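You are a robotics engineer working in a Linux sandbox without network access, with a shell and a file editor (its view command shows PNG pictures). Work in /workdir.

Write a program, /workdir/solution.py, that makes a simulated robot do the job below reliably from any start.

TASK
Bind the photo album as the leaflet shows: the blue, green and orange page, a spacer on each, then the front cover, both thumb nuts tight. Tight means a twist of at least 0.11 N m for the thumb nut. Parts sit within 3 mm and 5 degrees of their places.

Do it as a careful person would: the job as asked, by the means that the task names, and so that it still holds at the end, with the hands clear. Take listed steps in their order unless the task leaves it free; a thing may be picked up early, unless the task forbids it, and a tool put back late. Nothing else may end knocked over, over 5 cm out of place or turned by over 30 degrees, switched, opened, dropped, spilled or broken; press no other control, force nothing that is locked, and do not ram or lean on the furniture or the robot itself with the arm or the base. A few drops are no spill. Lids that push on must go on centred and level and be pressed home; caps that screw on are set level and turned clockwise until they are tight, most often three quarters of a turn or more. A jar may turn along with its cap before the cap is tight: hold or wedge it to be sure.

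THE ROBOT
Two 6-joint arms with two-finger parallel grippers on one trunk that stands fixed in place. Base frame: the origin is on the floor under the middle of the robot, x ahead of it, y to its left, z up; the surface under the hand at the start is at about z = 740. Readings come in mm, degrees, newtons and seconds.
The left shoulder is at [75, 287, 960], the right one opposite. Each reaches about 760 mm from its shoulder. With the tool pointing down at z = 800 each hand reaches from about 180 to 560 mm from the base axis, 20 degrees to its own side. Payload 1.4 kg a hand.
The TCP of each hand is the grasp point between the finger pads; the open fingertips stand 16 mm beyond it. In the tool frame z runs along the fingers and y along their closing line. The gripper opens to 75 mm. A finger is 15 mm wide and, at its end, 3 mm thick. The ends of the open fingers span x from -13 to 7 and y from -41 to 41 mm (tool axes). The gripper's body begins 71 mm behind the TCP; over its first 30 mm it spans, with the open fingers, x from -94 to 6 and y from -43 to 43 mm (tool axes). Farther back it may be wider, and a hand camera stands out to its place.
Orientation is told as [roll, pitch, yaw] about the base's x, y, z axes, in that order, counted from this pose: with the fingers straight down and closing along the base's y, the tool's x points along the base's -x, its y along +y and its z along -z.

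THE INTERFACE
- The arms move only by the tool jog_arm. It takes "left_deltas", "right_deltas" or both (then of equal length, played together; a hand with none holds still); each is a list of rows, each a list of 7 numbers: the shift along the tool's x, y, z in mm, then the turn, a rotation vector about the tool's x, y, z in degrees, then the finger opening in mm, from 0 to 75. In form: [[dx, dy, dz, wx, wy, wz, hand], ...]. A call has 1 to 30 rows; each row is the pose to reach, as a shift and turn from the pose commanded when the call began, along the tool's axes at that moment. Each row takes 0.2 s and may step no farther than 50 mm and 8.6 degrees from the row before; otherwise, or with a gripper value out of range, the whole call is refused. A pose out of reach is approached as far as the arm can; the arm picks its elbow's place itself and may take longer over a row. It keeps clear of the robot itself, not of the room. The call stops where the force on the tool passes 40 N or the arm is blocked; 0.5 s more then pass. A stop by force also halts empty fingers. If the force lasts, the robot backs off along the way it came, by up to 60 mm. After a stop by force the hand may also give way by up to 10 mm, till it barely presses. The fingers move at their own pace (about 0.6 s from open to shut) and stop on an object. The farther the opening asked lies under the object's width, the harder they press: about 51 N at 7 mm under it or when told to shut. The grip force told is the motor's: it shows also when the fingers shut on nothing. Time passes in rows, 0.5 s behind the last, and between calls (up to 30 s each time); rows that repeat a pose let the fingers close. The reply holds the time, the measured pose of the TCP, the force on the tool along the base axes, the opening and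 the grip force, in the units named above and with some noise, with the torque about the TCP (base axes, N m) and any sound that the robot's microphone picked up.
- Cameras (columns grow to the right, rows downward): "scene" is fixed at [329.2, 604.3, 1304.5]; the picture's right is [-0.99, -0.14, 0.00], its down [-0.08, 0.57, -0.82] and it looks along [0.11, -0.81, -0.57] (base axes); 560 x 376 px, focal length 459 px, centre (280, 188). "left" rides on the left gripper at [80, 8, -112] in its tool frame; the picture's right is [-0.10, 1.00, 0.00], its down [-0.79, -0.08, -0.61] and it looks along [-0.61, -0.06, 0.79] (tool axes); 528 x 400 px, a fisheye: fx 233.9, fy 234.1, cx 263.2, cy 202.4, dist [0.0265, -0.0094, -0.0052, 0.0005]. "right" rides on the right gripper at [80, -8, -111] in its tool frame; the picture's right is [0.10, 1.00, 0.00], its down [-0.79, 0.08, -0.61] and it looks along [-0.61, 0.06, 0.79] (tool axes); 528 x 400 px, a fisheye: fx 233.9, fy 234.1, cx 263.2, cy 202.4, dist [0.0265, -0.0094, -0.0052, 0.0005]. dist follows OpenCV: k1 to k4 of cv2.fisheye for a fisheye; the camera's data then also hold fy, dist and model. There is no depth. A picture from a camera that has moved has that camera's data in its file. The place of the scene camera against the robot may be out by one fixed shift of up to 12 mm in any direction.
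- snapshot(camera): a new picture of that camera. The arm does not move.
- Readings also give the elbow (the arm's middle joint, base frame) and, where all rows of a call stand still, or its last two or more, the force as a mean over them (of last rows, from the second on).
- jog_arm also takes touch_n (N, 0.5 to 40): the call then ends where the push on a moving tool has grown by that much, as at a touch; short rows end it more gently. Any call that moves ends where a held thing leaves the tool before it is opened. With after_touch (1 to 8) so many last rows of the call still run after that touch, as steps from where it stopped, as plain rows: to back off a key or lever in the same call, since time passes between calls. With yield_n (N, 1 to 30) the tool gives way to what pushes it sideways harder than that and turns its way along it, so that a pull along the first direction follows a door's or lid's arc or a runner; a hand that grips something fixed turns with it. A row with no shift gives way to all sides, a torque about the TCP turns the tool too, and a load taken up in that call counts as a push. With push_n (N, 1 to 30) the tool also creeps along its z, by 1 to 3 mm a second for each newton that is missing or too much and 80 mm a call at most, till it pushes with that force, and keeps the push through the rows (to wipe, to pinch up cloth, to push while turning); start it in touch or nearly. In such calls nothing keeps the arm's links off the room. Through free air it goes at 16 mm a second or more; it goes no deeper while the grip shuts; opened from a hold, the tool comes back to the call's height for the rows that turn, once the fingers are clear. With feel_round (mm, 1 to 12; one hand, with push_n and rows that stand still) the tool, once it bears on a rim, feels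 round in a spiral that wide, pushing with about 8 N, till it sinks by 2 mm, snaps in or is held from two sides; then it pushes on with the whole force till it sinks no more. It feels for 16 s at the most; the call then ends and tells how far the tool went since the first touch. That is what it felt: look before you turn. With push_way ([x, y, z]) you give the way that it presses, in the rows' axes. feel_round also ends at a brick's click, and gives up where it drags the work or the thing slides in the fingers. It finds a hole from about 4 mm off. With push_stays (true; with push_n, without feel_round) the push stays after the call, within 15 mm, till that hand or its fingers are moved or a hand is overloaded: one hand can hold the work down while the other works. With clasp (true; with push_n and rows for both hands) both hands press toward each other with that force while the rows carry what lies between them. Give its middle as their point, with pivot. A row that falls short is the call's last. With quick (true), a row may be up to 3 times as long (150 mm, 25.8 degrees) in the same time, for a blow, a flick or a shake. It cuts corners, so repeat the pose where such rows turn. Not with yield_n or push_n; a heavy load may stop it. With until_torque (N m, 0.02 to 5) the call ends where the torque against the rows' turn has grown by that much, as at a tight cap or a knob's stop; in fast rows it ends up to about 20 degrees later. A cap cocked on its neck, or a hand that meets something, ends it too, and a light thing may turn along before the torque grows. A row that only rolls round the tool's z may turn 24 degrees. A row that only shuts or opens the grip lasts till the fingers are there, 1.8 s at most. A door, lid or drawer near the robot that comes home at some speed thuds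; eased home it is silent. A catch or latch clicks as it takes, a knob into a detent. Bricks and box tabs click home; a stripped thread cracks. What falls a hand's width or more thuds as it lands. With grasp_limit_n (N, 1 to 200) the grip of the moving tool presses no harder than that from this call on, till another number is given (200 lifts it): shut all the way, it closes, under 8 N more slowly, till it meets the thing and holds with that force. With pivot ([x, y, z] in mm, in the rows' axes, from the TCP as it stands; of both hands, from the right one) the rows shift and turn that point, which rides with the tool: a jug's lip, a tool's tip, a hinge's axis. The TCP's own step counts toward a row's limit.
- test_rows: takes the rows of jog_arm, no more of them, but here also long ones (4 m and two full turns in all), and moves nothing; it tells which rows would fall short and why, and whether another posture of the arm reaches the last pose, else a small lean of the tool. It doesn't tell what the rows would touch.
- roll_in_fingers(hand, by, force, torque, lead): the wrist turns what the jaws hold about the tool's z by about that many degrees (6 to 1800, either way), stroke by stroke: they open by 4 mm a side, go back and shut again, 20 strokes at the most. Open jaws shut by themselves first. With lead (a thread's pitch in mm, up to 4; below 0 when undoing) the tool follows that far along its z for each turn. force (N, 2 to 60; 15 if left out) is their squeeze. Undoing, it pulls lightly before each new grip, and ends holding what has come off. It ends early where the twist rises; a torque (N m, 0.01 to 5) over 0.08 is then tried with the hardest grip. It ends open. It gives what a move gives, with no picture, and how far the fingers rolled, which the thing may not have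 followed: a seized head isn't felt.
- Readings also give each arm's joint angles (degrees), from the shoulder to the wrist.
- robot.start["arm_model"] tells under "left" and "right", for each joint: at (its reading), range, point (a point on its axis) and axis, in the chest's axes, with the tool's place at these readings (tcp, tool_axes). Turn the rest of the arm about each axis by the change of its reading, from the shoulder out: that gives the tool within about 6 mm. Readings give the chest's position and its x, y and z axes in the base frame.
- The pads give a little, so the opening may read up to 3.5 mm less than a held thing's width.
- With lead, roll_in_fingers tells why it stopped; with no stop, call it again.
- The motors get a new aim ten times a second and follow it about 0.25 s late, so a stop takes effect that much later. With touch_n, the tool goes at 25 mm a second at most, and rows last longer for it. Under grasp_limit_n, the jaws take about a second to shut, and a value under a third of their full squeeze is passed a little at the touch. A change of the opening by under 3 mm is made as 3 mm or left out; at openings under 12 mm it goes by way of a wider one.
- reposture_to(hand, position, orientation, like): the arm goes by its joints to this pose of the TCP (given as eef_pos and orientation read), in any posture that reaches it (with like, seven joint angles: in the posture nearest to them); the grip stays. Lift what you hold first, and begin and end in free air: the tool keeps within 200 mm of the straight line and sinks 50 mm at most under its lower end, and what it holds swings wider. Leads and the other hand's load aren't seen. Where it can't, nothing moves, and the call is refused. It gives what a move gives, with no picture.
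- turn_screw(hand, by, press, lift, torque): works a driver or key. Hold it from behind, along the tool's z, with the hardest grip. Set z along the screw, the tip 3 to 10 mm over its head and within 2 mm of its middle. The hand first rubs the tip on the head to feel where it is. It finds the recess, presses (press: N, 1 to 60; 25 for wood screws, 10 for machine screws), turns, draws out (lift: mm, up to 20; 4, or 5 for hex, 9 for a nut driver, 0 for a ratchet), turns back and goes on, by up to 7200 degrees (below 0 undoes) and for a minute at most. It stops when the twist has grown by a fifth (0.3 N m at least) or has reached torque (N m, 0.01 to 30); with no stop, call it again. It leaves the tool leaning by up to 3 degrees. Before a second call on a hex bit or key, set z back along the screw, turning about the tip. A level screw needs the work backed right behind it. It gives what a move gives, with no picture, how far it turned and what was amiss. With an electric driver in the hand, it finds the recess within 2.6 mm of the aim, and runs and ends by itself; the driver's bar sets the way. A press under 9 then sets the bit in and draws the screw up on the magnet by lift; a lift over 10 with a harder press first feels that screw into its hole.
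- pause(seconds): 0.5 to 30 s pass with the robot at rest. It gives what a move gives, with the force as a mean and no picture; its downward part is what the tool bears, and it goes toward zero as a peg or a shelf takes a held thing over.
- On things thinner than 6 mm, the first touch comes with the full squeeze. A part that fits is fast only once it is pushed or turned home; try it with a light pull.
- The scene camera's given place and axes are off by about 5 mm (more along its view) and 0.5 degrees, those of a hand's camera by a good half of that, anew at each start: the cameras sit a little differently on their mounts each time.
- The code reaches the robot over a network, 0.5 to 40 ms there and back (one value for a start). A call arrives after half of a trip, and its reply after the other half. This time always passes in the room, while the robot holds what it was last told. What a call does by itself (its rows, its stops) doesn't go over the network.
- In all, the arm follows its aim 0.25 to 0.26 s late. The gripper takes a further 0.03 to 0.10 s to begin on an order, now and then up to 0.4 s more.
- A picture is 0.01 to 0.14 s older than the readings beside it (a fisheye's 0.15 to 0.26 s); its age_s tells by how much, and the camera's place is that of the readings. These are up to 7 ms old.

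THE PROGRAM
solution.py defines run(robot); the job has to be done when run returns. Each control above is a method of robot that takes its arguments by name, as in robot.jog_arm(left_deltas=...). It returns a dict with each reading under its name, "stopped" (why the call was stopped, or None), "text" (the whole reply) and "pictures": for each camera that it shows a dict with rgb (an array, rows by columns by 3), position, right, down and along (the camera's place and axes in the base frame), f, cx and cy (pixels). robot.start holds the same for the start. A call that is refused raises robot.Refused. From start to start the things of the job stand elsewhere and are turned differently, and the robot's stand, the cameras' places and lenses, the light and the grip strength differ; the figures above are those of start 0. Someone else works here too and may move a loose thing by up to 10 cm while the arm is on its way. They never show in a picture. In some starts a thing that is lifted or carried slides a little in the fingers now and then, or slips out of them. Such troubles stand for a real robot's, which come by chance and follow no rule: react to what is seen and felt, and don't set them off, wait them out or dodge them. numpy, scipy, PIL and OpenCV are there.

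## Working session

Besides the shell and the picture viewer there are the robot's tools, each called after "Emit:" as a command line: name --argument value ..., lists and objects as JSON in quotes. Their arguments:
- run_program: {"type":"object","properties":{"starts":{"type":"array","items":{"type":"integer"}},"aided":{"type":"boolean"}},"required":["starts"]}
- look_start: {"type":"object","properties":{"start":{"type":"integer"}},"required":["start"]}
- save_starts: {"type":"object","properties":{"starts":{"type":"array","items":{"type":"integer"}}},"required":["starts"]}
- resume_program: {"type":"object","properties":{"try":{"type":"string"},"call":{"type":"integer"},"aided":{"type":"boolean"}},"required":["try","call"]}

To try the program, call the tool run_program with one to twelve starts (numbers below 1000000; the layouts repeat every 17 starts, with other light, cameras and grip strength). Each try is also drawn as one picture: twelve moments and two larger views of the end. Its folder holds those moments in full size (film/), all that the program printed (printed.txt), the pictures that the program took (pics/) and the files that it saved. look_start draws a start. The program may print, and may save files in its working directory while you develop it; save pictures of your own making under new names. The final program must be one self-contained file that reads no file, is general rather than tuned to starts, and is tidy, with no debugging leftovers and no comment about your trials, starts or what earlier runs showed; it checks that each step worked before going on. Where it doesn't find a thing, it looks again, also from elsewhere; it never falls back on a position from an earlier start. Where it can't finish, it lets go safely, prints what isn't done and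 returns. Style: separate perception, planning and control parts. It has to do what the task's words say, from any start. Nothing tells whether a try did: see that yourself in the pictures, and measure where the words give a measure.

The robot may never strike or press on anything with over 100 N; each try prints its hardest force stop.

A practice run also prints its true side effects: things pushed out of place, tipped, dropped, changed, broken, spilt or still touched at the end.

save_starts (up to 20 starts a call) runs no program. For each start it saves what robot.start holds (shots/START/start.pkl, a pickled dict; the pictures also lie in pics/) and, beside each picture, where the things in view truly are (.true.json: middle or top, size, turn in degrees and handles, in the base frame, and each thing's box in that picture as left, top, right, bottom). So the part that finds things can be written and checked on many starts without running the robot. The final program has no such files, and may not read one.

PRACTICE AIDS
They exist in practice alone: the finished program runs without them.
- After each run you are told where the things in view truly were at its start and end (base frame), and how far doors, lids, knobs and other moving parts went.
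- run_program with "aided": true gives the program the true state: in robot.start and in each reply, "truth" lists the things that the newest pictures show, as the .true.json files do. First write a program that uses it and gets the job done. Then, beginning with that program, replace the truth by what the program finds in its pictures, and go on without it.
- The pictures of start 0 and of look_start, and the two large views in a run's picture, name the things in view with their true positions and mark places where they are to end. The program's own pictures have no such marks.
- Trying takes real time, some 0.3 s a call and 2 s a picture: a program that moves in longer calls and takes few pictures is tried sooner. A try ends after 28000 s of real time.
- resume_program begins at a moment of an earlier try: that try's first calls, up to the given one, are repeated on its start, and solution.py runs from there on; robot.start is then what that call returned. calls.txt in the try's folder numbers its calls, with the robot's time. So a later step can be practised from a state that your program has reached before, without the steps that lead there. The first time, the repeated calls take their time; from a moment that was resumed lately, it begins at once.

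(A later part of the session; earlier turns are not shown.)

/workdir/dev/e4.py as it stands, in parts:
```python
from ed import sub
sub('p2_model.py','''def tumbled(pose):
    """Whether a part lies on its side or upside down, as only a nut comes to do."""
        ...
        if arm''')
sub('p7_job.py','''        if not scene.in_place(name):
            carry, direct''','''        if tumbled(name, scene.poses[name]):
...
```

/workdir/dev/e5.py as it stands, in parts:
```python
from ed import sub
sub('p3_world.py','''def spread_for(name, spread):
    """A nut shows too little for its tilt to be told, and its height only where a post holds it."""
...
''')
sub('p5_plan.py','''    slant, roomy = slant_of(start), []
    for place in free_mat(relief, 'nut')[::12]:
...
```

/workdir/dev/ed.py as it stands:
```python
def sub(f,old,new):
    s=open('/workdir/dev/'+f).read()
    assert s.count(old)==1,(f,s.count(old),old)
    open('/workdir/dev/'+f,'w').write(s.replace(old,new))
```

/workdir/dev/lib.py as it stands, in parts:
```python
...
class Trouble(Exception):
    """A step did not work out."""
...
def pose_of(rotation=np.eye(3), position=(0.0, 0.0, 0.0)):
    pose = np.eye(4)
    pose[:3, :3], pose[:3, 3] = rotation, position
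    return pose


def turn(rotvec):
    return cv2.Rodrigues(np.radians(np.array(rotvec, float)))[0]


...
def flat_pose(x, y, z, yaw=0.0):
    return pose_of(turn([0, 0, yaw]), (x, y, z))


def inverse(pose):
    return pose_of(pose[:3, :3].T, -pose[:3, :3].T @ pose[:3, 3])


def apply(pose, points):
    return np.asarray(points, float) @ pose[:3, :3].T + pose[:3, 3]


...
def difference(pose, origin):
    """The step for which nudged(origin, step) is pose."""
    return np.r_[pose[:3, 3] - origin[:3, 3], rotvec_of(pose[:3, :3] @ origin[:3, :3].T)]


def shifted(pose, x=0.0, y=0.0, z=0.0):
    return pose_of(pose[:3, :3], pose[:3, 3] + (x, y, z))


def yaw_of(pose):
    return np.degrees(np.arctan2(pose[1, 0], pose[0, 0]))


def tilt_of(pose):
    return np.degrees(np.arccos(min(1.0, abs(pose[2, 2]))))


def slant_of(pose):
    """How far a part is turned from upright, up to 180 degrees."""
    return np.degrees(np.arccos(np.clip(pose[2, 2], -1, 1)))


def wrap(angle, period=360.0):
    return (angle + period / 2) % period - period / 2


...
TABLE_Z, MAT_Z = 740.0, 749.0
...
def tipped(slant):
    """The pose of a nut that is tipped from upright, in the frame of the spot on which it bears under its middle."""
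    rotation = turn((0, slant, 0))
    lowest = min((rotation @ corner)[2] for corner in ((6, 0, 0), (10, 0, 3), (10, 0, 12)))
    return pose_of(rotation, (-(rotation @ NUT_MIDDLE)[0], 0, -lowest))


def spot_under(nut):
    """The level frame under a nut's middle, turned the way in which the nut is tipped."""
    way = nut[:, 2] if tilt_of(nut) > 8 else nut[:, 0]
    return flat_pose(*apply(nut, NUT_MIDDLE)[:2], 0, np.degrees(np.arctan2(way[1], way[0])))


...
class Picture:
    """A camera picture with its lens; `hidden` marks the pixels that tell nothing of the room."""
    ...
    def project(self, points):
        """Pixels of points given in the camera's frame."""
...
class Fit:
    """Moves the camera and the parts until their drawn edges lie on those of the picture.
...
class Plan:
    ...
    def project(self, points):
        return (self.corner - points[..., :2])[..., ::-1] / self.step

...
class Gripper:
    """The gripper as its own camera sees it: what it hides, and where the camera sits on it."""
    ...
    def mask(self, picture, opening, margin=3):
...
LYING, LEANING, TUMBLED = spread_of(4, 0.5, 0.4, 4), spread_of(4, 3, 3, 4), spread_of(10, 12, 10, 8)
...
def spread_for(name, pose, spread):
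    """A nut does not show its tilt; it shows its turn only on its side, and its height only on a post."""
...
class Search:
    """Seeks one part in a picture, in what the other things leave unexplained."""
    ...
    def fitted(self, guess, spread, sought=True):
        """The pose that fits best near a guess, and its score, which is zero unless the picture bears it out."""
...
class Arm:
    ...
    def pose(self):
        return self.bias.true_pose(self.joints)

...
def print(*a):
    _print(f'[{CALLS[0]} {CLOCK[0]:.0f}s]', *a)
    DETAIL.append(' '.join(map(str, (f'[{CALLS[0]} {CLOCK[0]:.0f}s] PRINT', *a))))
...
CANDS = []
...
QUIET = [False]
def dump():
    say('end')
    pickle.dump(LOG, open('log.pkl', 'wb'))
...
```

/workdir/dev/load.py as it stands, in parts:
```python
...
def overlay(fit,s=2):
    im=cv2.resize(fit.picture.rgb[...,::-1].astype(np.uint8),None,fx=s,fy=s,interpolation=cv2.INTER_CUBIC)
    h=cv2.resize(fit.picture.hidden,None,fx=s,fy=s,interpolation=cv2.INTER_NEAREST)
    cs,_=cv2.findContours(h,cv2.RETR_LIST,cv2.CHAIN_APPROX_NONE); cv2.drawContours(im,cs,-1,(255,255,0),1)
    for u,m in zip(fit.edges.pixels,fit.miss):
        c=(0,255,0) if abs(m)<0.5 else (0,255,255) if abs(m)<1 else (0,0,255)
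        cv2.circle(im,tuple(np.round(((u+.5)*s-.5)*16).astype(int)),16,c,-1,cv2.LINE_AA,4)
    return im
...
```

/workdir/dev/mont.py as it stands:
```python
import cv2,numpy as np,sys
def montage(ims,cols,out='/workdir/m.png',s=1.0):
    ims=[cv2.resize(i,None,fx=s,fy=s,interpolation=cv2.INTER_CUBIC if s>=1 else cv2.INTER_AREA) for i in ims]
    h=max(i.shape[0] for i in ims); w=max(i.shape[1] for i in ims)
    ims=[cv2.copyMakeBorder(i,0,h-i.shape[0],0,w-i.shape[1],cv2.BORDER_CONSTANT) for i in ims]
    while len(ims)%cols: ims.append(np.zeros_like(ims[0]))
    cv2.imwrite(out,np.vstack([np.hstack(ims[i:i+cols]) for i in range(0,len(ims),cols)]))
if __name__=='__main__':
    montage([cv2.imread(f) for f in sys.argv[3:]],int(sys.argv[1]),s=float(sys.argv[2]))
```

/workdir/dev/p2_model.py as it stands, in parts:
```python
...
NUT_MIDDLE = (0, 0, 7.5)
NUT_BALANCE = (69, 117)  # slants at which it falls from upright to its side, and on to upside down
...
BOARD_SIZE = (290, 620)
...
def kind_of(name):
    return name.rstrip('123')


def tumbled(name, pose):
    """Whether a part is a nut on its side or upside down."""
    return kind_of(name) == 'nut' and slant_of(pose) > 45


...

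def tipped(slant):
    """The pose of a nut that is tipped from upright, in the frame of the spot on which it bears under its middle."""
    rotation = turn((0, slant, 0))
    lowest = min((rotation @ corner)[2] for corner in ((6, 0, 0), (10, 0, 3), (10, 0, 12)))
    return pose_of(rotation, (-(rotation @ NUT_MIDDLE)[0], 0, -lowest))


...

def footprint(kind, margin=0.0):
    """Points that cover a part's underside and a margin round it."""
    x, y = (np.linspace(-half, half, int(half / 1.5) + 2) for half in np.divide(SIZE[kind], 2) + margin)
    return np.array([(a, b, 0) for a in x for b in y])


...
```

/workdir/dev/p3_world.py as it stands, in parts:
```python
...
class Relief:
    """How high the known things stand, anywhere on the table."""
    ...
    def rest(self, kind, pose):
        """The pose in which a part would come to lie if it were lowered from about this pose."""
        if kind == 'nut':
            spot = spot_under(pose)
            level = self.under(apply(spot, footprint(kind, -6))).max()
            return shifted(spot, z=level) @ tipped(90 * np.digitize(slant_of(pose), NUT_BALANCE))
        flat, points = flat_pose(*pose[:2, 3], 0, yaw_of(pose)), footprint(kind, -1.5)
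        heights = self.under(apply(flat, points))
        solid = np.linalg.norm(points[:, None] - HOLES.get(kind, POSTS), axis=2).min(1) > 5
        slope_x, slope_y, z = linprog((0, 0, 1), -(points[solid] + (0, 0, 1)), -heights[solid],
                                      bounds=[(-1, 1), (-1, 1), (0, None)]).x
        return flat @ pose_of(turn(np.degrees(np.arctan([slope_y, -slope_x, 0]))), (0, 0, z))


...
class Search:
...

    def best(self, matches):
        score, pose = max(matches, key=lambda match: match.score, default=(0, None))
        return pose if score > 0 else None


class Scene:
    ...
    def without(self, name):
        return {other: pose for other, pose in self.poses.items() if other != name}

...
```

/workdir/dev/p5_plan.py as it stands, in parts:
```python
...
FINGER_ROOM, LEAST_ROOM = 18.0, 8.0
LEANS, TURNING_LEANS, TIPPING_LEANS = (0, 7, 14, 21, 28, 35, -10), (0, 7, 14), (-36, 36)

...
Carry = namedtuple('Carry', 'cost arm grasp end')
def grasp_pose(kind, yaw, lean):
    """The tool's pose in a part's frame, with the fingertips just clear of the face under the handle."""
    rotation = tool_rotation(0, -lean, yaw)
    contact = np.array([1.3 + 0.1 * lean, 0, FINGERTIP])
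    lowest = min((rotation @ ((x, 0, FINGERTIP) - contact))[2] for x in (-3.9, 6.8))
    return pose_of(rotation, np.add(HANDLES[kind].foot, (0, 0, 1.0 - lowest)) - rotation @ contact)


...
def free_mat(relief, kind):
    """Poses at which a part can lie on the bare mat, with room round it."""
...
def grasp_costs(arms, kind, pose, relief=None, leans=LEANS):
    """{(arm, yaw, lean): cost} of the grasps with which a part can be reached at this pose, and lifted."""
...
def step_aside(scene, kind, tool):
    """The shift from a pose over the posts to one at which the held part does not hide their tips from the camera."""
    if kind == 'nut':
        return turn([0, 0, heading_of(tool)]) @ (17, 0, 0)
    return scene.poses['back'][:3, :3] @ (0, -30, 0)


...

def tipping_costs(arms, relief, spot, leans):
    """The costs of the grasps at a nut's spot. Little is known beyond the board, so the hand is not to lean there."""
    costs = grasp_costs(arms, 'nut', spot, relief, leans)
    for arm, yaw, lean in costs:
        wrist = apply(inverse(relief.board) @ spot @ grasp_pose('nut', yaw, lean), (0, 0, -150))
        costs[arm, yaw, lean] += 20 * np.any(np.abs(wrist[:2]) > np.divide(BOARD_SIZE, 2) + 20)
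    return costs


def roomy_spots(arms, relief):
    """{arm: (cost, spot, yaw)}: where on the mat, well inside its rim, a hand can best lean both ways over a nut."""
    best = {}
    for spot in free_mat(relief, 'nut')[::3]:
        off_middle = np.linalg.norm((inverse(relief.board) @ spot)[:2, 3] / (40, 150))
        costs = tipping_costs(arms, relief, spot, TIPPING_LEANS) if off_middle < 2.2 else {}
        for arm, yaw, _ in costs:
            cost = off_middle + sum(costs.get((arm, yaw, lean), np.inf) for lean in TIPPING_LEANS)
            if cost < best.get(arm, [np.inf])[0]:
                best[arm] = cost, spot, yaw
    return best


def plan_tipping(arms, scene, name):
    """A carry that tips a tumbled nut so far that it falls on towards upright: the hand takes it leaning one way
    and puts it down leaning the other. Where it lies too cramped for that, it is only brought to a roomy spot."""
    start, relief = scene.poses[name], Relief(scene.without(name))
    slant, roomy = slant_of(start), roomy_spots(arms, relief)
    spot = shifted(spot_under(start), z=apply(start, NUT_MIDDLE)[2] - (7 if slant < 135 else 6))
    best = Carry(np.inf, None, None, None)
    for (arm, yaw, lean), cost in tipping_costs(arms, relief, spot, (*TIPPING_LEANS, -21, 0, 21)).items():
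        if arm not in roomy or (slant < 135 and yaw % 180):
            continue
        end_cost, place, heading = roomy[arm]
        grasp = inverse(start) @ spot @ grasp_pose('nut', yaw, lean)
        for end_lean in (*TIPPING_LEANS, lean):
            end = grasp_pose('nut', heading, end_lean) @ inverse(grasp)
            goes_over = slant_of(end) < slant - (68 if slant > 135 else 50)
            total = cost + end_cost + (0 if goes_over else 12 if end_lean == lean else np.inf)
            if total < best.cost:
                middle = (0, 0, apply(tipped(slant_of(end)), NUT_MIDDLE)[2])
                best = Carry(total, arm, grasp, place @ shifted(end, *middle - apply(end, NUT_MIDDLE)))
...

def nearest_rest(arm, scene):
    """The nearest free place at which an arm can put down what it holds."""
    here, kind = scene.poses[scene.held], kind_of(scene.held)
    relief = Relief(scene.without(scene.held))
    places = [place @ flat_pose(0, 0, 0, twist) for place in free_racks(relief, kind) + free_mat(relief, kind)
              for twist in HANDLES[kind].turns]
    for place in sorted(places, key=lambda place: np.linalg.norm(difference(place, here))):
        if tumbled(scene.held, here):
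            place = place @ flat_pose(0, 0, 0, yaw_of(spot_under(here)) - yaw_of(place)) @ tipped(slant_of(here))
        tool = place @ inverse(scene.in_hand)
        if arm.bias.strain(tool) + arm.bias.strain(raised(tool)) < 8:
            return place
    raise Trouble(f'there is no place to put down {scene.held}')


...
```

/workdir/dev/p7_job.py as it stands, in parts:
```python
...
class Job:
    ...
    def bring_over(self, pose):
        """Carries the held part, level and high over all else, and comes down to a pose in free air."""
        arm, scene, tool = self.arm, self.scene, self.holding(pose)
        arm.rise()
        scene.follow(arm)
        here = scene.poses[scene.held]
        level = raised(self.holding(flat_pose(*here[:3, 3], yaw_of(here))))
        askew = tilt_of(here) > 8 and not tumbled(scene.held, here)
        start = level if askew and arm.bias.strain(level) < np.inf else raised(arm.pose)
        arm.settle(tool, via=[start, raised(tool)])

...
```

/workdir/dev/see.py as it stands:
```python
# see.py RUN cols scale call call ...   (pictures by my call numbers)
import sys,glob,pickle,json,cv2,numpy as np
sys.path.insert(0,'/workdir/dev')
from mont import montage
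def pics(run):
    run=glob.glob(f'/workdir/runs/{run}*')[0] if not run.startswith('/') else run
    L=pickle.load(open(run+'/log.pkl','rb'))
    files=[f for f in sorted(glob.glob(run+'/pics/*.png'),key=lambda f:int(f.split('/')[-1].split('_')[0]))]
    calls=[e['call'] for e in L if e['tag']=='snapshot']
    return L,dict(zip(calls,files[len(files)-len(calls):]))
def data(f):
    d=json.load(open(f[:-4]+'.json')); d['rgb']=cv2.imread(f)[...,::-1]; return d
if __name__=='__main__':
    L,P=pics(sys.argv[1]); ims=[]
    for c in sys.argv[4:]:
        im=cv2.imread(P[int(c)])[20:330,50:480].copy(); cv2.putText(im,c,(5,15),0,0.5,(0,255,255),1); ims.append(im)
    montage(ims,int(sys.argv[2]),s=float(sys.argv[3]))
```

View /workdir/m.png

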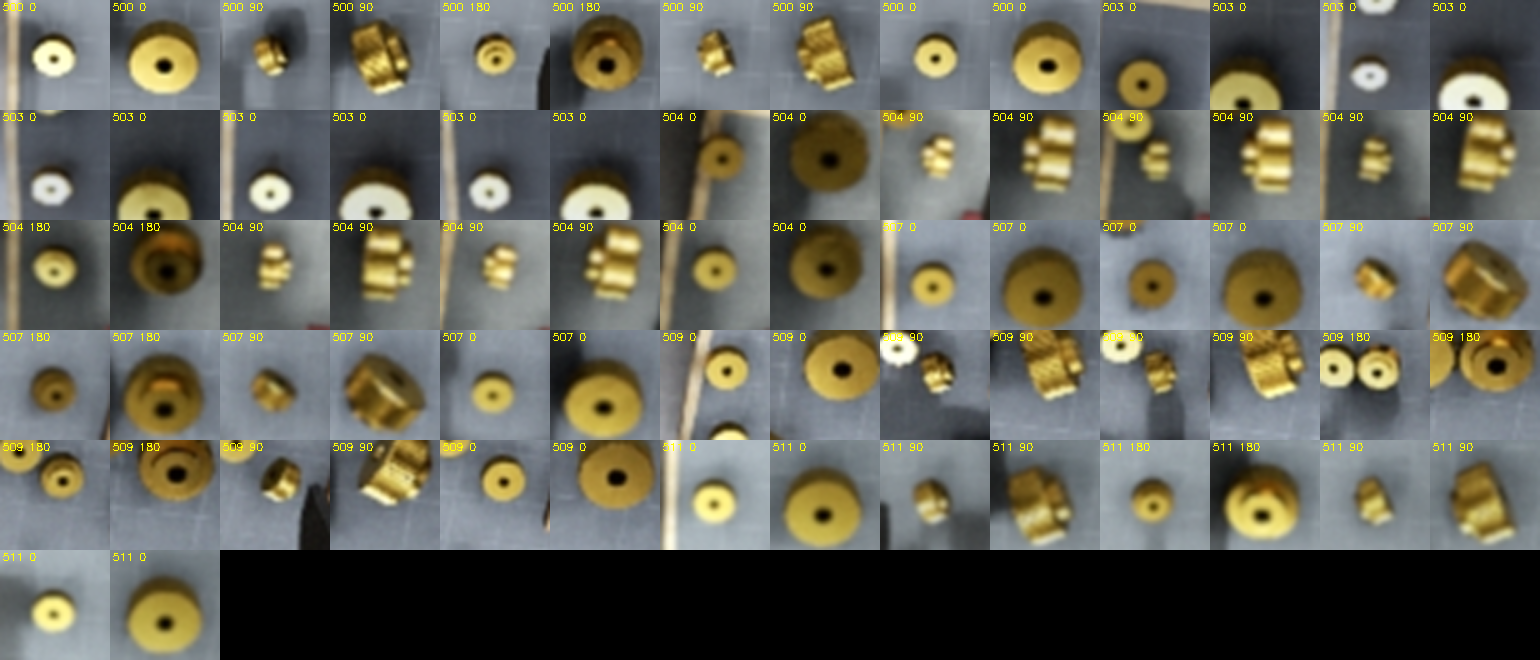

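```bash
cd /workdir/dev; export OMP_NUM_THREADS=1 OPENBLAS_NUM_THREADS=1; cat > t85.py <<'E'
# dataset: survey shots of 035 with true positions in my frame
from load import *
D=[]
for r in sorted(glob.glob('/workdir/runs/035_*')):
    S=pickle.load(open(r+'/shots.pkl','rb')); L=pickle.load(open(r+'/log.pkl','rb'))
    tb=[t for e in L if 'reply' in e for t in e['reply'].get('truth',[]) if 'board' in t['name']][0]
    allnuts=None
    for s in S:
        if s['truth'] is None: continue
        t=s['truth']; M=s['poses']['board']@inverse(flat_pose(*tb['centre'][:2],MAT_Z,tb['yaw']+90))
        c=apply(M,t['centre']); poses=dict(s['poses']); del poses[s['name']]
        D.append(dict(tag=r[-3:],data=s['data'],hidden=s['hidden'],camera=s['camera'],others=poses,name=s['name'],centre=c,slant=t['tilt'],yaw=t['yaw']+yaw_of(M),height=s['height'],thought=s['poses'][s['name']]))
pickle.dump(D,open('tumb.pkl','wb')); print(len(D))
for d in D:
    if d['slant']==90 and d['height']==30: print(d['tag'],round(d['yaw']),round(yaw_of(spot_under(d['thought']))))
E
python t85.py | tr '\n' ';'; cat > t86.py <<'E'
from load import *
QUIET[0]=True
D=pickle.load(open('tumb.pkl','rb')); rng=np.random.default_rng(0)
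k0=int(sys.argv[1]); out=[]
for i,d in list(enumerate(D))[k0::2]:
    p=Picture(d['data']); p.hidden=d['hidden']; S=Search(p,d['camera'],d['others'],d['name'])
    spot=flat_pose(*d['centre'][:2]+rng.normal(0,1.5,2),MAT_Z,rng.uniform(0,360))
    res=[]
    for h in [spot,spot@tipped(180)]+[spot@flat_pose(0,0,0,y)@tipped(90) for y in range(0,360,45)]:
        CANDS.clear(); m=S.fitted(h,LYING); res.append((CANDS[-1][2],m.pose,m.score))
    sc=[r[0][1]+r[0][3] for r in res]; b=2+int(np.argmax(sc[2:]))
    print(i,d['tag'],d['height'],d['slant'],'up',res[0][0][:4],'down',res[1][0][:4],'side',res[b][0][:4],(round(wrap(yaw_of(spot_under(res[b][1]))-d['yaw']+90)) if d['slant']==90 else ''),'OK' if [0,180,90][int(np.argmax([sc[0],sc[1],sc[b]]))]==d['slant'] else 'WRONG')
E
(python t86.py 0 > o1.txt &  python t86.py 1 > o2.txt; wait); cat o1.txt o2.txt | sed 's/^\[0 0s\] //' | sort -k4,4n -k3,3n -k1,1n | sed 's/  */ /g'
```

```text
[0 0s] 108;[0 0s] 500 -150 -65;[0 0s] 500 -151 123;[0 0s] 504 -1 89;[0 0s] 504 4 93;[0 0s] 504 174 -96;[0 0s] 504 -1 -85;[0 0s] 504 175 87;[0 0s] 507 -119 151;[0 0s] 507 -120 151;[0 0s] 509 -153 -68;[0 0s] 509 -153 -103;[0 0s] 509 -28 -62;[0 0s] 511 -151 -64;[0 0s] 511 -150 117;2 500 30 0 up [48. 0.83 0.97 0.94] down [81. 0.68 0.97 0.95] side [75. 0.48 0.96 0.85] OK
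14 500 30 0 up [49. 0.8 0.97 0.95] down [81. 0.65 0.97 0.96] side [75. 0.48 0.97 0.87] OK
17 503 30 0 up [13. 0.73 0.96 0.83] down [26. 0.6 0.97 0.91] side [21. 0.8 0.98 0.87] WRONG
20 503 30 0 up [48. 0.81 0.97 0.96] down [83. 0.64 0.97 0.95] side [67. 0.48 0.97 0.92] OK
23 503 30 0 up [47. 0.83 0.96 0.91] down [81. 0.66 0.96 0.91] side [73. 0.49 0.95 0.73] OK
26 503 30 0 up [49. 0.77 0.97 0.94] down [81. 0.62 0.97 0.93] side [74. 0.44 0.97 0.79] OK
29 503 30 0 up [49. 0.78 0.97 0.96] down [84. 0.63 0.97 0.95] side [79. 0.35 0.96 0.78] OK
32 504 30 0 up [50. 0.68 0.98 0.93] down [77. 0.52 0.98 0.94] side [72. 0.43 0.98 0.91] OK
53 504 30 0 up [50. 0.76 0.98 0.94] down [82. 0.61 0.98 0.94] side [68. 0.45 0.98 0.94] OK
56 507 30 0 up [49. 0.7 0.98 0.93] down [80. 0.61 0.98 0.94] side [68. 0.47 0.98 0.91] OK
59 507 30 0 up [49. 0.68 0.98 0.92] down [78. 0.59 0.98 0.94] side [77. 0.46 0.98 0.86] OK
71 507 30 0 up [49. 0.76 0.97 0.93] down [81. 0.66 0.97 0.94] side [69. 0.43 0.97 0.91] OK
74 509 30 0 up [50. 0.78 0.98 0.95] down [81. 0.64 0.98 0.95] side [74. 0.5 0.98 0.91] OK
92 509 30 0 up [48. 0.8 0.98 0.96] down [79. 0.65 0.98 0.96] side [72. 0.45 0.98 0.87] OK
95 511 30 0 up [50. 0.77 0.97 0.93] down [80. 0.37 0.96 0.64] side [65. 0.46 0.97 0.91] OK
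107 511 30 0 up [49. 0.8 0.96 0.93] down [81. 0.66 0.96 0.94] side [71. 0.49 0.96 0.88] OK
1 500 45 0 up [50. 0.85 0.97 0.96] down [81. 0.7 0.97 0.96] side [75. 0.52 0.97 0.88] OK
13 500 45 0 up [49. 0.81 0.97 0.94] down [72. 0.75 0.97 0.94] side [74. 0.44 0.96 0.82] OK
16 503 45 0 up [1. 0.03 0.94 0.87] down [29. 0.67 0.97 0.88] side [19. 0.81 0.98 0.85] WRONG
19 503 45 0 up [51. 0.81 0.97 0.95] down [84. 0.65 0.97 0.93] side [69. 0.49 0.97 0.9 ] OK
22 503 45 0 up [49. 0.8 0.96 0.95] down [76. 0.64 0.96 0.94] side [81. 0.45 0.96 0.82] OK
25 503 45 0 up [51. 0.78 0.97 0.95] down [83. 0.65 0.97 0.94] side [86. 0.42 0.97 0.87] OK
28 503 45 0 up [50. 0.82 0.97 0.95] down [84. 0.63 0.97 0.93] side [59. 0.44 0.96 0.68] OK
31 504 45 0 up [34. 0.87 0.97 0.91] down [54. 0.63 0.97 0.92] side [43. 0.47 0.97 0.86] OK
52 504 45 0 up [50. 0.74 0.98 0.93] down [74. 0.67 0.98 0.94] side [74. 0.45 0.98 0.91] OK
55 507 45 0 up [49. 0.76 0.96 0.92] down [83. 0.62 0.97 0.94] side [60. 0.35 0.96 0.75] OK
58 507 45 0 up [50. 0.68 0.97 0.93] down [78. 0.61 0.97 0.94] side [71. 0.51 0.97 0.89] OK
70 507 45 0 up [49. 0.76 0.97 0.93] down [83. 0.37 0.97 0.62] side [69. 0.51 0.98 0.91] OK
73 509 45 0 up [48. 0.87 0.96 0.91] down [81. 0.69 0.96 0.92] side [67. 0.49 0.96 0.89] OK
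91 509 45 0 up [48. 0.79 0.98 0.95] down [75. 0.67 0.98 0.95] side [76. 0.57 0.98 0.87] OK
94 511 45 0 up [49. 0.83 0.95 0.92] down [78. 0.34 0.93 0.61] side [70. 0.51 0.95 0.86] OK
106 511 45 0 up [48. 0.66 0.97 0.93] down [79. 0.58 0.97 0.94] side [71. 0.56 0.97 0.9 ] OK
0 500 140 0 up [49. 0.76 0.97 0.95] down [83. 0.71 0.97 0.94] side [75. 0.55 0.96 0.92] OK
12 500 140 0 up [48. 0.72 0.95 0.94] down [81. 0.6 0.95 0.95] side [80. 0.57 0.95 0.78] OK
15 503 140 0 up [19. 0.35 0.89 0.81] down [9. 0.93 0.92 0.94] side [20. 0.86 0.95 0.96] WRONG
18 503 140 0 up [52. 0.76 0.96 0.9 ] down [90. 0.53 0.96 0.89] side [68. 0.56 0.96 0.91] OK
21 503 140 0 up [51. 0.75 0.96 0.92] down [87. 0.61 0.96 0.92] side [70. 0.5 0.96 0.92] OK
24 503 140 0 up [48. 0.71 0.96 0.93] down [88. 0.68 0.96 0.93] side [73. 0.55 0.96 0.91] OK
27 503 140 0 up [51. 0.66 0.96 0.94] down [86. 0.64 0.96 0.93] side [84. 0.58 0.96 0.88] OK
30 504 140 0 up [47. 0.6 0.98 0.64] down [83. 0.47 0.98 0.63] side [76. 0.5 0.98 0.72] OK
51 504 140 0 up [48. 0.74 0.96 0.91] down [86. 0.56 0.96 0.91] side [69. 0.62 0.96 0.76] OK
54 507 140 0 up [49. 0.77 0.96 0.92] down [86. 0.58 0.96 0.92] side [85. 0.5 0.96 0.89] OK
57 507 140 0 up [46. 0.82 0.98 0.9 ] down [82. 0.75 0.98 0.9 ] side [69. 0.67 0.98 0.74] OK
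69 507 140 0 up [51. 0.78 0.95 0.92] down [87. 0.6 0.95 0.94] side [89. 0.5 0.95 0.91] OK
72 509 140 0 up [42. 0.77 0.96 0.7 ] down [67. 0.68 0.96 0.69] side [71. 0.53 0.96 0.67] OK
90 509 140 0 up [49. 0.73 0.96 0.94] down [84. 0.66 0.96 0.95] side [81. 0.52 0.96 0.86] OK
93 511 140 0 up [49. 0.68 0.94 0.88] down [85. 0.56 0.94 0.89] side [80. 0.47 0.94 0.85] OK
105 511 140 0 up [49. 0.75 0.94 0.88] down [83. 0.61 0.94 0.9 ] side [75. 0.53 0.94 0.88] OK
5 500 30 90 up [49. 0.39 0.97 0.81] down [80. 0.36 0.97 0.72] side [57. 0.52 0.97 0.78] 159 OK
11 500 30 90 up [50. 0.34 0.95 0.64] down [80. 0.37 0.95 0.63] side [55. 0.52 0.97 0.92] -8 OK
35 504 30 90 up [50. 0.28 0.95 0.72] down [81. 0.28 0.95 0.73] side [56. 0.44 0.96 0.85] -166 OK
38 504 30 90 up [50. 0.3 0.95 0.39] down [79. 0.29 0.95 0.34] side [83. 0.63 0.97 0.85] -177 OK
41 504 30 90 up [49. 0.39 0.96 0.75] down [76. 0.3 0.96 0.76] side [58. 0.72 0.97 0.88] 179 OK
47 504 30 90 up [49. 0.33 0.94 0.5 ] down [80. 0.25 0.94 0.48] side [72. 0.54 0.96 0.8 ] -166 OK
50 504 30 90 up [49. 0.38 0.96 0.74] down [79. 0.37 0.96 0.73] side [65. 0.67 0.97 0.92] 4 OK
62 507 30 90 up [49. 0.44 0.97 0.8 ] down [79. 0.42 0.97 0.81] side [72. 0.47 0.98 0.87] -28 OK
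68 507 30 90 up [49. 0.43 0.97 0.82] down [80. 0.45 0.97 0.83] side [72. 0.63 0.98 0.92] -3 OK
77 509 30 90 up [50. 0.33 0.97 0.8 ] down [81. 0.31 0.97 0.7 ] side [87. 0.53 0.98 0.93] 179 OK
80 509 30 90 up [48. 0.28 0.97 0.72] down [78. 0.38 0.97 0.72] side [83. 0.55 0.97 0.9 ] -178 OK
89 509 30 90 up [49. 0.45 0.96 0.8 ] down [76. 0.33 0.96 0.64] side [76. 0.65 0.97 0.93] 2 OK
98 511 30 90 up [50. 0.41 0.96 0.82] down [82. 0.32 0.96 0.77] side [92. 0.57 0.97 0.9 ] -179 OK
104 511 30 90 up [49. 0.38 0.95 0.76] down [78. 0.36 0.95 0.73] side [81. 0.51 0.97 0.91] 1 OK
4 500 45 90 up [49. 0.46 0.97 0.85] down [78. 0.39 0.97 0.67] side [76. 0.53 0.98 0.88] -15 OK
10 500 45 90 up [49. 0.31 0.95 0.66] down [79. 0.35 0.95 0.68] side [66. 0.53 0.97 0.92] -9 OK
34 504 45 90 up [50. 0.21 0.95 0.75] down [77. 0.25 0.95 0.7 ] side [59. 0.47 0.96 0.87] 19 OK
37 504 45 90 up [47. 0.29 0.95 0.35] down [76. 0.31 0.95 0.31] side [77. 0.43 0.96 0.79] -17 OK
40 504 45 90 up [49. 0.34 0.95 0.72] down [76. 0.34 0.95 0.76] side [59. 0.69 0.96 0.88] 178 OK
46 504 45 90 up [49. 0.29 0.92 0.51] down [78. 0.25 0.93 0.51] side [71. 0.42 0.95 0.79] -157 OK
49 504 45 90 up [50. 0.34 0.95 0.67] down [73. 0.38 0.95 0.73] side [71. 0.56 0.96 0.79] 3 OK
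61 507 45 90 up [50. 0.49 0.97 0.82] down [78. 0.45 0.97 0.8 ] side [70. 0.56 0.98 0.89] -7 OK
67 507 45 90 up [49. 0.46 0.97 0.83] down [81. 0.34 0.97 0.75] side [77. 0.5 0.98 0.91] -11 OK
76 509 45 90 up [48. 0.28 0.96 0.74] down [76. 0.33 0.96 0.6 ] side [60. 0.56 0.97 0.91] 173 OK
79 509 45 90 up [47. 0.28 0.95 0.57] down [77. 0.31 0.96 0.69] side [67. 0.55 0.97 0.94] -179 OK
88 509 45 90 up [50. 0.46 0.96 0.8 ] down [78. 0.41 0.96 0.81] side [77. 0.63 0.97 0.94] 0 OK
97 511 45 90 up [49. 0.49 0.96 0.81] down [83. 0.26 0.95 0.72] side [56. 0.55 0.97 0.87] -16 OK
103 511 45 90 up [48. 0.39 0.95 0.75] down [78. 0.36 0.95 0.74] side [61. 0.63 0.96 0.91] -1 OK
3 500 140 90 up [51. 0.55 0.97 0.88] down [83. 0.42 0.96 0.74] side [83. 0.56 0.97 0.92] -17 OK
9 500 140 90 up [48. 0.47 0.95 0.78] down [85. 0.46 0.95 0.79] side [77. 0.63 0.97 0.93] 2 OK
33 504 140 90 up [49. 0.39 0.94 0.81] down [84. 0.45 0.94 0.83] side [76. 0.48 0.95 0.87] -165 OK
36 504 140 90 up [48. 0.42 0.94 0.56] down [85. 0.27 0.95 0.49] side [73. 0.64 0.95 0.75] -169 OK
39 504 140 90 up [50. 0.44 0.94 0.79] down [83. 0.46 0.94 0.78] side [67. 0.66 0.95 0.82] 172 OK
45 504 140 90 up [47. 0.4 0.93 0.6 ] down [83. 0.4 0.93 0.62] side [78. 0.62 0.95 0.86] -1 OK
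48 504 140 90 up [48. 0.38 0.94 0.69] down [82. 0.36 0.93 0.67] side [73. 0.54 0.95 0.87] -171 OK
60 507 140 90 up [51. 0.46 0.96 0.82] down [85. 0.39 0.96 0.79] side [76. 0.6 0.97 0.89] -5 OK
66 507 140 90 up [48. 0.57 0.96 0.78] down [80. 0.47 0.96 0.78] side [84. 0.59 0.97 0.91] 162 OK
75 509 140 90 up [49. 0.49 0.97 0.87] down [86. 0.43 0.96 0.76] side [76. 0.57 0.97 0.89] -21 OK
78 509 140 90 up [50. 0.37 0.95 0.62] down [85. 0.38 0.96 0.74] side [72. 0.6 0.97 0.88] -9 OK
87 509 140 90 up [45. 0.58 0.97 0.9 ] down [80. 0.52 0.96 0.84] side [72. 0.65 0.97 0.92] 3 OK
96 511 140 90 up [48. 0.42 0.94 0.78] down [85. 0.41 0.94 0.76] side [76. 0.57 0.96 0.91] -8 OK
102 511 140 90 up [46. 0.52 0.93 0.78] down [89. 0.49 0.93 0.78] side [82. 0.61 0.95 0.92] -3 OK
8 500 30 180 up [49. 0.6 0.98 0.93] down [75. 0.66 0.98 0.94] side [77. 0.48 0.98 0.9 ] OK
44 504 30 180 up [49. 0.45 0.98 0.62] down [77. 0.66 0.98 0.91] side [88. 0.36 0.98 0.63] OK
65 507 30 180 up [49. 0.55 0.98 0.89] down [79. 0.67 0.98 0.91] side [73. 0.47 0.98 0.89] OK
83 509 30 180 up [49. 0.59 0.98 0.8 ] down [78. 0.73 0.98 0.82] side [73. 0.58 0.98 0.78] OK
86 509 30 180 up [49. 0.6 0.98 0.88] down [79. 0.74 0.98 0.9 ] side [71. 0.58 0.98 0.84] OK
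101 511 30 180 up [50. 0.64 0.97 0.88] down [78. 0.66 0.97 0.88] side [69. 0.54 0.97 0.8 ] OK
7 500 45 180 up [50. 0.66 0.97 0.92] down [75. 0.74 0.97 0.92] side [76. 0.61 0.97 0.84] OK
43 504 45 180 up [50. 0.69 0.97 0.9 ] down [77. 0.72 0.97 0.9 ] side [70. 0.5 0.97 0.87] OK
64 507 45 180 up [50. 0.59 0.97 0.9 ] down [83. 0.63 0.98 0.91] side [74. 0.54 0.98 0.9 ] OK
82 509 45 180 up [50. 0.66 0.97 0.83] down [81. 0.68 0.97 0.84] side [76. 0.46 0.97 0.77] OK
85 509 45 180 up [48. 0.62 0.98 0.88] down [76. 0.7 0.98 0.89] side [78. 0.63 0.98 0.87] OK
100 511 45 180 up [49. 0.68 0.97 0.9 ] down [78. 0.7 0.97 0.91] side [74. 0.62 0.97 0.86] OK
6 500 140 180 up [50. 0.7 0.96 0.93] down [84. 0.64 0.96 0.93] side [84. 0.52 0.97 0.89] WRONG
42 504 140 180 up [50. 0.66 0.95 0.91] down [87. 0.59 0.95 0.9 ] side [75. 0.47 0.95 0.8 ] WRONG
63 507 140 180 up [47. 0.65 0.97 0.89] down [86. 0.59 0.97 0.88] side [72. 0.58 0.98 0.93] WRONG
81 509 140 180 up [48. 0.64 0.96 0.8 ] down [84. 0.64 0.96 0.81] side [77. 0.51 0.96 0.7 ] OK
84 509 140 180 up [48. 0.6 0.97 0.84] down [84. 0.49 0.97 0.64] side [76. 0.55 0.97 0.87] WRONG
99 511 140 180 up [50. 0.59 0.97 0.91] down [83. 0.5 0.96 0.81] side [75. 0.52 0.97 0.93] WRONG
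```

```bash
cd /workdir/dev; export OMP_NUM_THREADS=1 OPENBLAS_NUM_THREADS=1; cat > e6.py <<'E'
from ed import sub
import re
s=open('p2_model.py').read()
a=s.index('def tipped('); b=s.index('def footprint(')
s=s[:a]+'''def height_of_middle(nut):
    """How high a nut's middle is over the ground that it bears on, tipped as it is."""
    slant = np.radians(slant_of(nut))
    return max(radius * np.sin(slant) + (NUT_MIDDLE[2] - z) * np.cos(slant) for radius, z in ((6, 0), (10, 3), (10, 12)))


def spot_under(nut):
    """The level frame on which a nut bears, with x the way in which it is tipped."""
    way, (x, y, z) = nut[:, 2 if tilt_of(nut) > 8 else 0], apply(nut, NUT_MIDDLE)
    return flat_pose(x, y, z - height_of_middle(nut), np.degrees(np.arctan2(way[1], way[0])))


def set_on(spot, attitude):
    """The pose of a nut that bears on a spot, turned against it as `attitude` is."""
    return spot @ shifted(attitude, *(0, 0, height_of_middle(attitude)) - apply(attitude, NUT_MIDDLE))


def tipped(slant, yaw=0.0):
    return flat_pose(0, 0, 0, yaw) @ pose_of(turn((0, slant, 0)))


'''+s[b:]
open('p2_model.py','w').write(s)
sub('p3_world.py','''            return shifted(spot, z=level) @ tipped(90 * np.digitize(slant_of(pose), NUT_BALANCE))''',
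'''            return set_on(shifted(spot, z=level - spot[2, 3]), tipped(90 * np.digitize(slant_of(pose), NUT_BALANCE)))''')
sub('p3_world.py','''    def best(self, matches):''','''    def ways_up(self, nut, sought, yaws):
        """Matches for a nut on about the same spot: upright, upside down, and on its side at these yaws."""
        attitudes = [tipped(0), tipped(180), *(tipped(90, yaw) for yaw in yaws)]
        matches = [self.fitted(set_on(spot_under(nut), attitude), LYING, sought) for attitude in attitudes]
        return [self.Match(score * (1.02 if slant_of(pose) > 135 else 1), pose) for score, pose in matches]

    def best(self, matches):''')
s=open('p5_plan.py').read()
a=s.index('def tipping_costs('); b=s.index('def nearest_rest(')
s=s[:a]+'''def tipping_costs(arms, relief, spot, leans):
    """The costs of the grasps at a nut's spot. Little is known beyond the board, so the hand is not to lean there."""
    costs = grasp_costs(arms, 'nut', spot, relief, leans)
    for arm, yaw, lean in costs:
        wrist = apply(inverse(relief.board) @ spot @ grasp_pose('nut', yaw, lean), (0, 0, -150))
        costs[arm, yaw, lean] += 20 * (lean != 0 and np.any(np.abs(wrist[:2]) > np.divide(BOARD_SIZE, 2) + 20))
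    return costs


def roomy_spots(arms, relief):
    """{arm: (cost, spot, yaw)}: where on the mat, well inside its rim, a hand can best lean both ways over a nut."""
    best = {}
    for spot in free_mat(relief, 'nut')[::3]:
        off_middle = np.linalg.norm((inverse(relief.board) @ spot)[:2, 3] / (40, 150))
        costs = tipping_costs(arms, relief, spot, (-STEEP, STEEP)) if off_middle < 2.2 else {}
        for arm, yaw, _ in costs:
            cost = off_middle + sum(costs.get((arm, yaw, lean), np.inf) for lean in (-STEEP, STEEP))
            if cost < best.get(arm, [np.inf])[0]:
                best[arm] = cost, spot, yaw
    return best


def plan_tipping(arms, scene, name):
    """A carry that tips a tumbled nut so far that it falls on towards upright: the hand takes it leaning one way
    and puts it down leaning the other. Where it lies too cramped for that, it is only brought to a roomy spot."""
    start, relief = scene.poses[name], Relief(scene.without(name))
    on_side, roomy = tilt_of(start) > 45, roomy_spots(arms, relief)
    spot, enough = shifted(spot_under(start), z=3.0 if on_side else -1.5), 45 if on_side else NUT_BALANCE[1] - 6
    best = Carry(np.inf, None, None, None)
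    for (arm, yaw, lean), cost in tipping_costs(list(roomy), relief, spot, (-STEEP, -14, 0, 14)).items():
        if on_side and yaw % 180:
            continue
        end_cost, place, heading = roomy[arm]
        grasp = inverse(start) @ spot @ grasp_pose('nut', yaw, lean)
        for end_lean in (-STEEP, STEEP, lean):
            end = set_on(place, grasp_pose('nut', heading, end_lean) @ inverse(grasp))
            total = cost + end_cost + (0 if slant_of(end) < enough else 12 if end_lean == lean else np.inf)
            if total < best.cost:
                best = Carry(total, arm, grasp, end)
    if best.arm is None:
        raise Trouble(f'no hand can turn {name} over')
    return best


'''+s[b:]
open('p5_plan.py','w').write(s)
sub('p5_plan.py','LEANS, TURNING_LEANS, TIPPING_LEANS = (0, 7, 14, 21, 28, 35, -10), (0, 7, 14), (-36, 36)','LEANS, TURNING_LEANS, STEEP = (0, 7, 14, 21, 28, 35, -10), (0, 7, 14), 36')
sub('p5_plan.py','''        if tumbled(scene.held, here):
            place = place @ flat_pose(0, 0, 0, yaw_of(spot_under(here)) - yaw_of(place)) @ tipped(slant_of(here))
''','')
sub('p5_plan.py','''    for place in sorted(places, key=lambda place: np.linalg.norm(difference(place, here))):''','''    if kind == 'nut':
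        places = [set_on(place, here) for place in places]
    for place in sorted(places, key=lambda place: np.linalg.norm(difference(place, here))):''')
sub('p7_job.py',"askew = tilt_of(here) > 8 and not tumbled(scene.held, here)","askew = tilt_of(here) > 8 and kind_of(scene.held) != 'nut'")
E
python e6.py; cat > t87.py <<'E'
# close pictures before the grip, from dev runs
from load import *
import see
D=[]
for r in sorted(glob.glob('/workdir/runs/03[135]_*')+glob.glob('/workdir/runs/029_*')+glob.glob('/workdir/runs/021_*')):
    try: L=pickle.load(open(r+'/log.pkl','rb'))
    except Exception: continue
    files=sorted(glob.glob(r+'/pics/*.png'),key=lambda f:int(f.split('/')[-1].split('_')[0]))
    calls=[int(l.split()[0]) for l in open(r+'/calls.txt') if 'snapshot' in l]; P=dict(zip(calls,files[len(files)-len(calls):]))
    for i,e in enumerate(L):
        if e['tag']!='look' or e['held'] or not any('nut' in n for n in e['needed']): continue
        name=e['needed'][0]; pose=e['poses'][name]
        if pose[2,3]>785 or np.linalg.norm((e['pose']-pose)[:3,3])>32 or e['call'] not in P: continue
        tr=[t for x in L[:i] if 'reply' in x for t in [x['reply'].get('truth')] if t]
        D.append(dict(tag=r.split('/')[-1],call=e['call'],file=P[e['call']],opening=e['opening'],mount=e['mount'],camera=e['camera'],name=name,pose=pose,others={k:v for k,v in e['poses'].items() if k!=name},lean=tilt_of(e['pose'])*np.sign(-e['pose'][2,0])))
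last={}
for a,b in zip(D,D[1:]+[None]):
    if b is None or b['tag']!=a['tag'] or b['call']>a['call']+2: last[a['tag'],a['call']]=a
pickle.dump(list(last.values()),open('close.pkl','wb')); print(len(D),len(last))
E
python t87.py; cat > t88.py <<'E'
from load import *
import see
QUIET[0]=True
D=pickle.load(open('close.pkl','rb')); k0=int(sys.argv[1])
for i,d in list(enumerate(D))[k0::2]:
    p=Picture(see.data(d['file'])); Gripper(d['mount']).mask(p,d['opening']); S=Search(p,d['camera'],d['others'],d['name'])
    yaws=range(0,360,30) if d['tag'].startswith('035') else range(0,360,90)
    M=S.ways_up(d['pose'],False,yaws); b=2+int(np.argmax([m.score for m in M[2:]]))
    dy=lambda m: round(wrap(yaw_of(spot_under(m.pose))-yaw_of(spot_under(d['pose']))))
    opp=max([m.score for m in M[2:] if abs(dy(m))>90],default=0); same=max([m.score for m in M[2:] if abs(dy(m))<=90],default=0)
    print(d['tag'],d['call'],round(d['lean']),round(slant_of(d['pose'])),'%.2f %.2f %.2f'%(M[0].score,M[1].score,M[b].score),dy(M[b]),'%.2f'%(same-opp))
E
(python t88.py 0 > o1.txt &  python t88.py 1 > o2.txt; wait); cat o1.txt o2.txt | sed 's/^\[0 0s\] //' > o3.txt; grep ^035 o3.txt | sort -k4,4n -k3,3n; echo; grep -v ^035 o3.txt | awk '{m=($6>$7?$6:$7); printf "%.2f %s %s %s\n",$5-m,$1,$2,$3}' | sort -n | awk '{a[NR]=$0} END{print NR; for(i=1;i<=8;i++) print a[i]; print a[int(NR/2)]}'
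```

```text
[0 0s] 204 135
035_start507 41 -38 0 1.72 1.82 1.22 96 -0.16
035_start500 22 38 0 1.76 1.47 1.03 -36 0.05
035_start503 22 38 0 0.93 0.92 1.06 -142 -0.09
035_start503 39 38 0 0.34 0.00 0.00 -1 0.00
035_start503 54 38 0 1.01 0.92 1.15 -118 -0.04
035_start503 71 38 0 0.86 0.00 1.09 120 -0.08
035_start504 24 38 0 1.60 1.41 0.99 -34 0.00
035_start507 26 38 0 0.35 0.33 0.34 57 0.01
035_start509 27 38 0 1.67 1.42 1.08 174 -0.02
035_start511 24 38 0 1.61 1.33 0.96 34 0.02
035_start504 161 -21 90 1.08 1.20 1.32 179 -0.07
035_start504 95 -21 90 1.03 0.99 1.30 0 0.10
035_start507 62 -21 90 1.09 1.17 1.48 1 0.20
035_start509 126 -21 90 1.08 1.15 1.30 0 0.02
035_start509 62 -21 90 0.55 0.67 0.81 35 0.02
035_start504 139 0 90 1.39 1.12 1.52 -178 -0.03
035_start504 46 0 90 1.34 1.07 1.51 -180 -0.04
035_start504 73 0 90 1.20 1.20 1.52 0 0.08
035_start500 44 21 90 1.04 1.03 1.54 -180 -0.02
035_start500 85 21 90 1.40 0.95 1.66 0 0.16
035_start507 108 21 90 1.35 0.70 1.60 1 0.15
035_start511 45 21 90 1.00 0.98 1.54 -180 -0.04
035_start511 86 21 90 1.33 0.96 1.60 0 0.17
035_start500 64 36 180 1.27 1.65 1.00 -123 -0.01
035_start504 115 36 180 1.42 1.51 1.01 111 -0.06
035_start507 82 36 180 0.99 1.46 0.73 -4 0.06
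035_start509 107 36 180 0.48 0.75 0.45 146 -0.08
035_start509 89 36 180 0.00 0.82 0.39 3 0.01
035_start511 65 36 180 1.17 1.57 1.04 -52 0.06

106
-0.20 021_start205 376 0
-0.04 021_start205 323 14
-0.04 021_start205 366 0
-0.04 021_start220 270 7
-0.03 021_start205 391 7
-0.02 021_start205 402 0
0.00 033_start432 307 0
0.04 033_start428 345 7
0.11 033_start433 316 0
```

```bash
cd /workdir/dev; export OMP_NUM_THREADS=1 OPENBLAS_NUM_THREADS=1; cat > t89.py <<'E'
from load import *
import see
QUIET[0]=True
D={(d['tag'],d['call']):d for d in pickle.load(open('close.pkl','rb'))}
ims=[]
for tag,call in [a.split(':') for a in sys.argv[1:]]:
    d=D[tag,int(call)]
    p=Picture(see.data(d['file'])); Gripper(d['mount']).mask(p,d['opening']); S=Search(p,d['camera'],d['others'],d['name'])
    u=p.project(apply(inverse(d['camera'])@d['pose'],NUT_MIDDLE)); row=[]
    def crop(im,s): return cv2.getRectSubPix(im,(52*s,52*s),(float((u[0]+.5)*s-.5),float((u[1]+.5)*s-.5)))
    row.append(crop(cv2.resize(np.uint8(p.rgb[...,::-1]),None,fx=3,fy=3,interpolation=cv2.INTER_CUBIC),3)); cv2.putText(row[0],tag[-3:]+' '+call,(2,10),0,0.4,(0,255,255),1)
    for att in ((tipped(90),tipped(90,180)) if 45<slant_of(d['pose'])<135 else (tipped(0),tipped(180))):
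        g=set_on(spot_under(d['pose']),att)
        fit=Fit(p,d['camera'],{**d['others'],d['name']:g},{d['name']:spread_for(d['name'],g,LYING)},Fit.COARSE[1:],[d['name']])
        row.append(crop(overlay(fit,3),3))
    ims+=row
montage(ims,9,s=1)
E
python t89.py 021_start205:376 021_start205:323 021_start220:270 033_start432:307 033_start428:345 033_start433:316 035_start507:41 035_start500:64 035_start504:115 035_start504:161 035_start504:139 035_start500:44 035_start511:45 035_start500:85 035_start509:126
```

```text
(no output)
```

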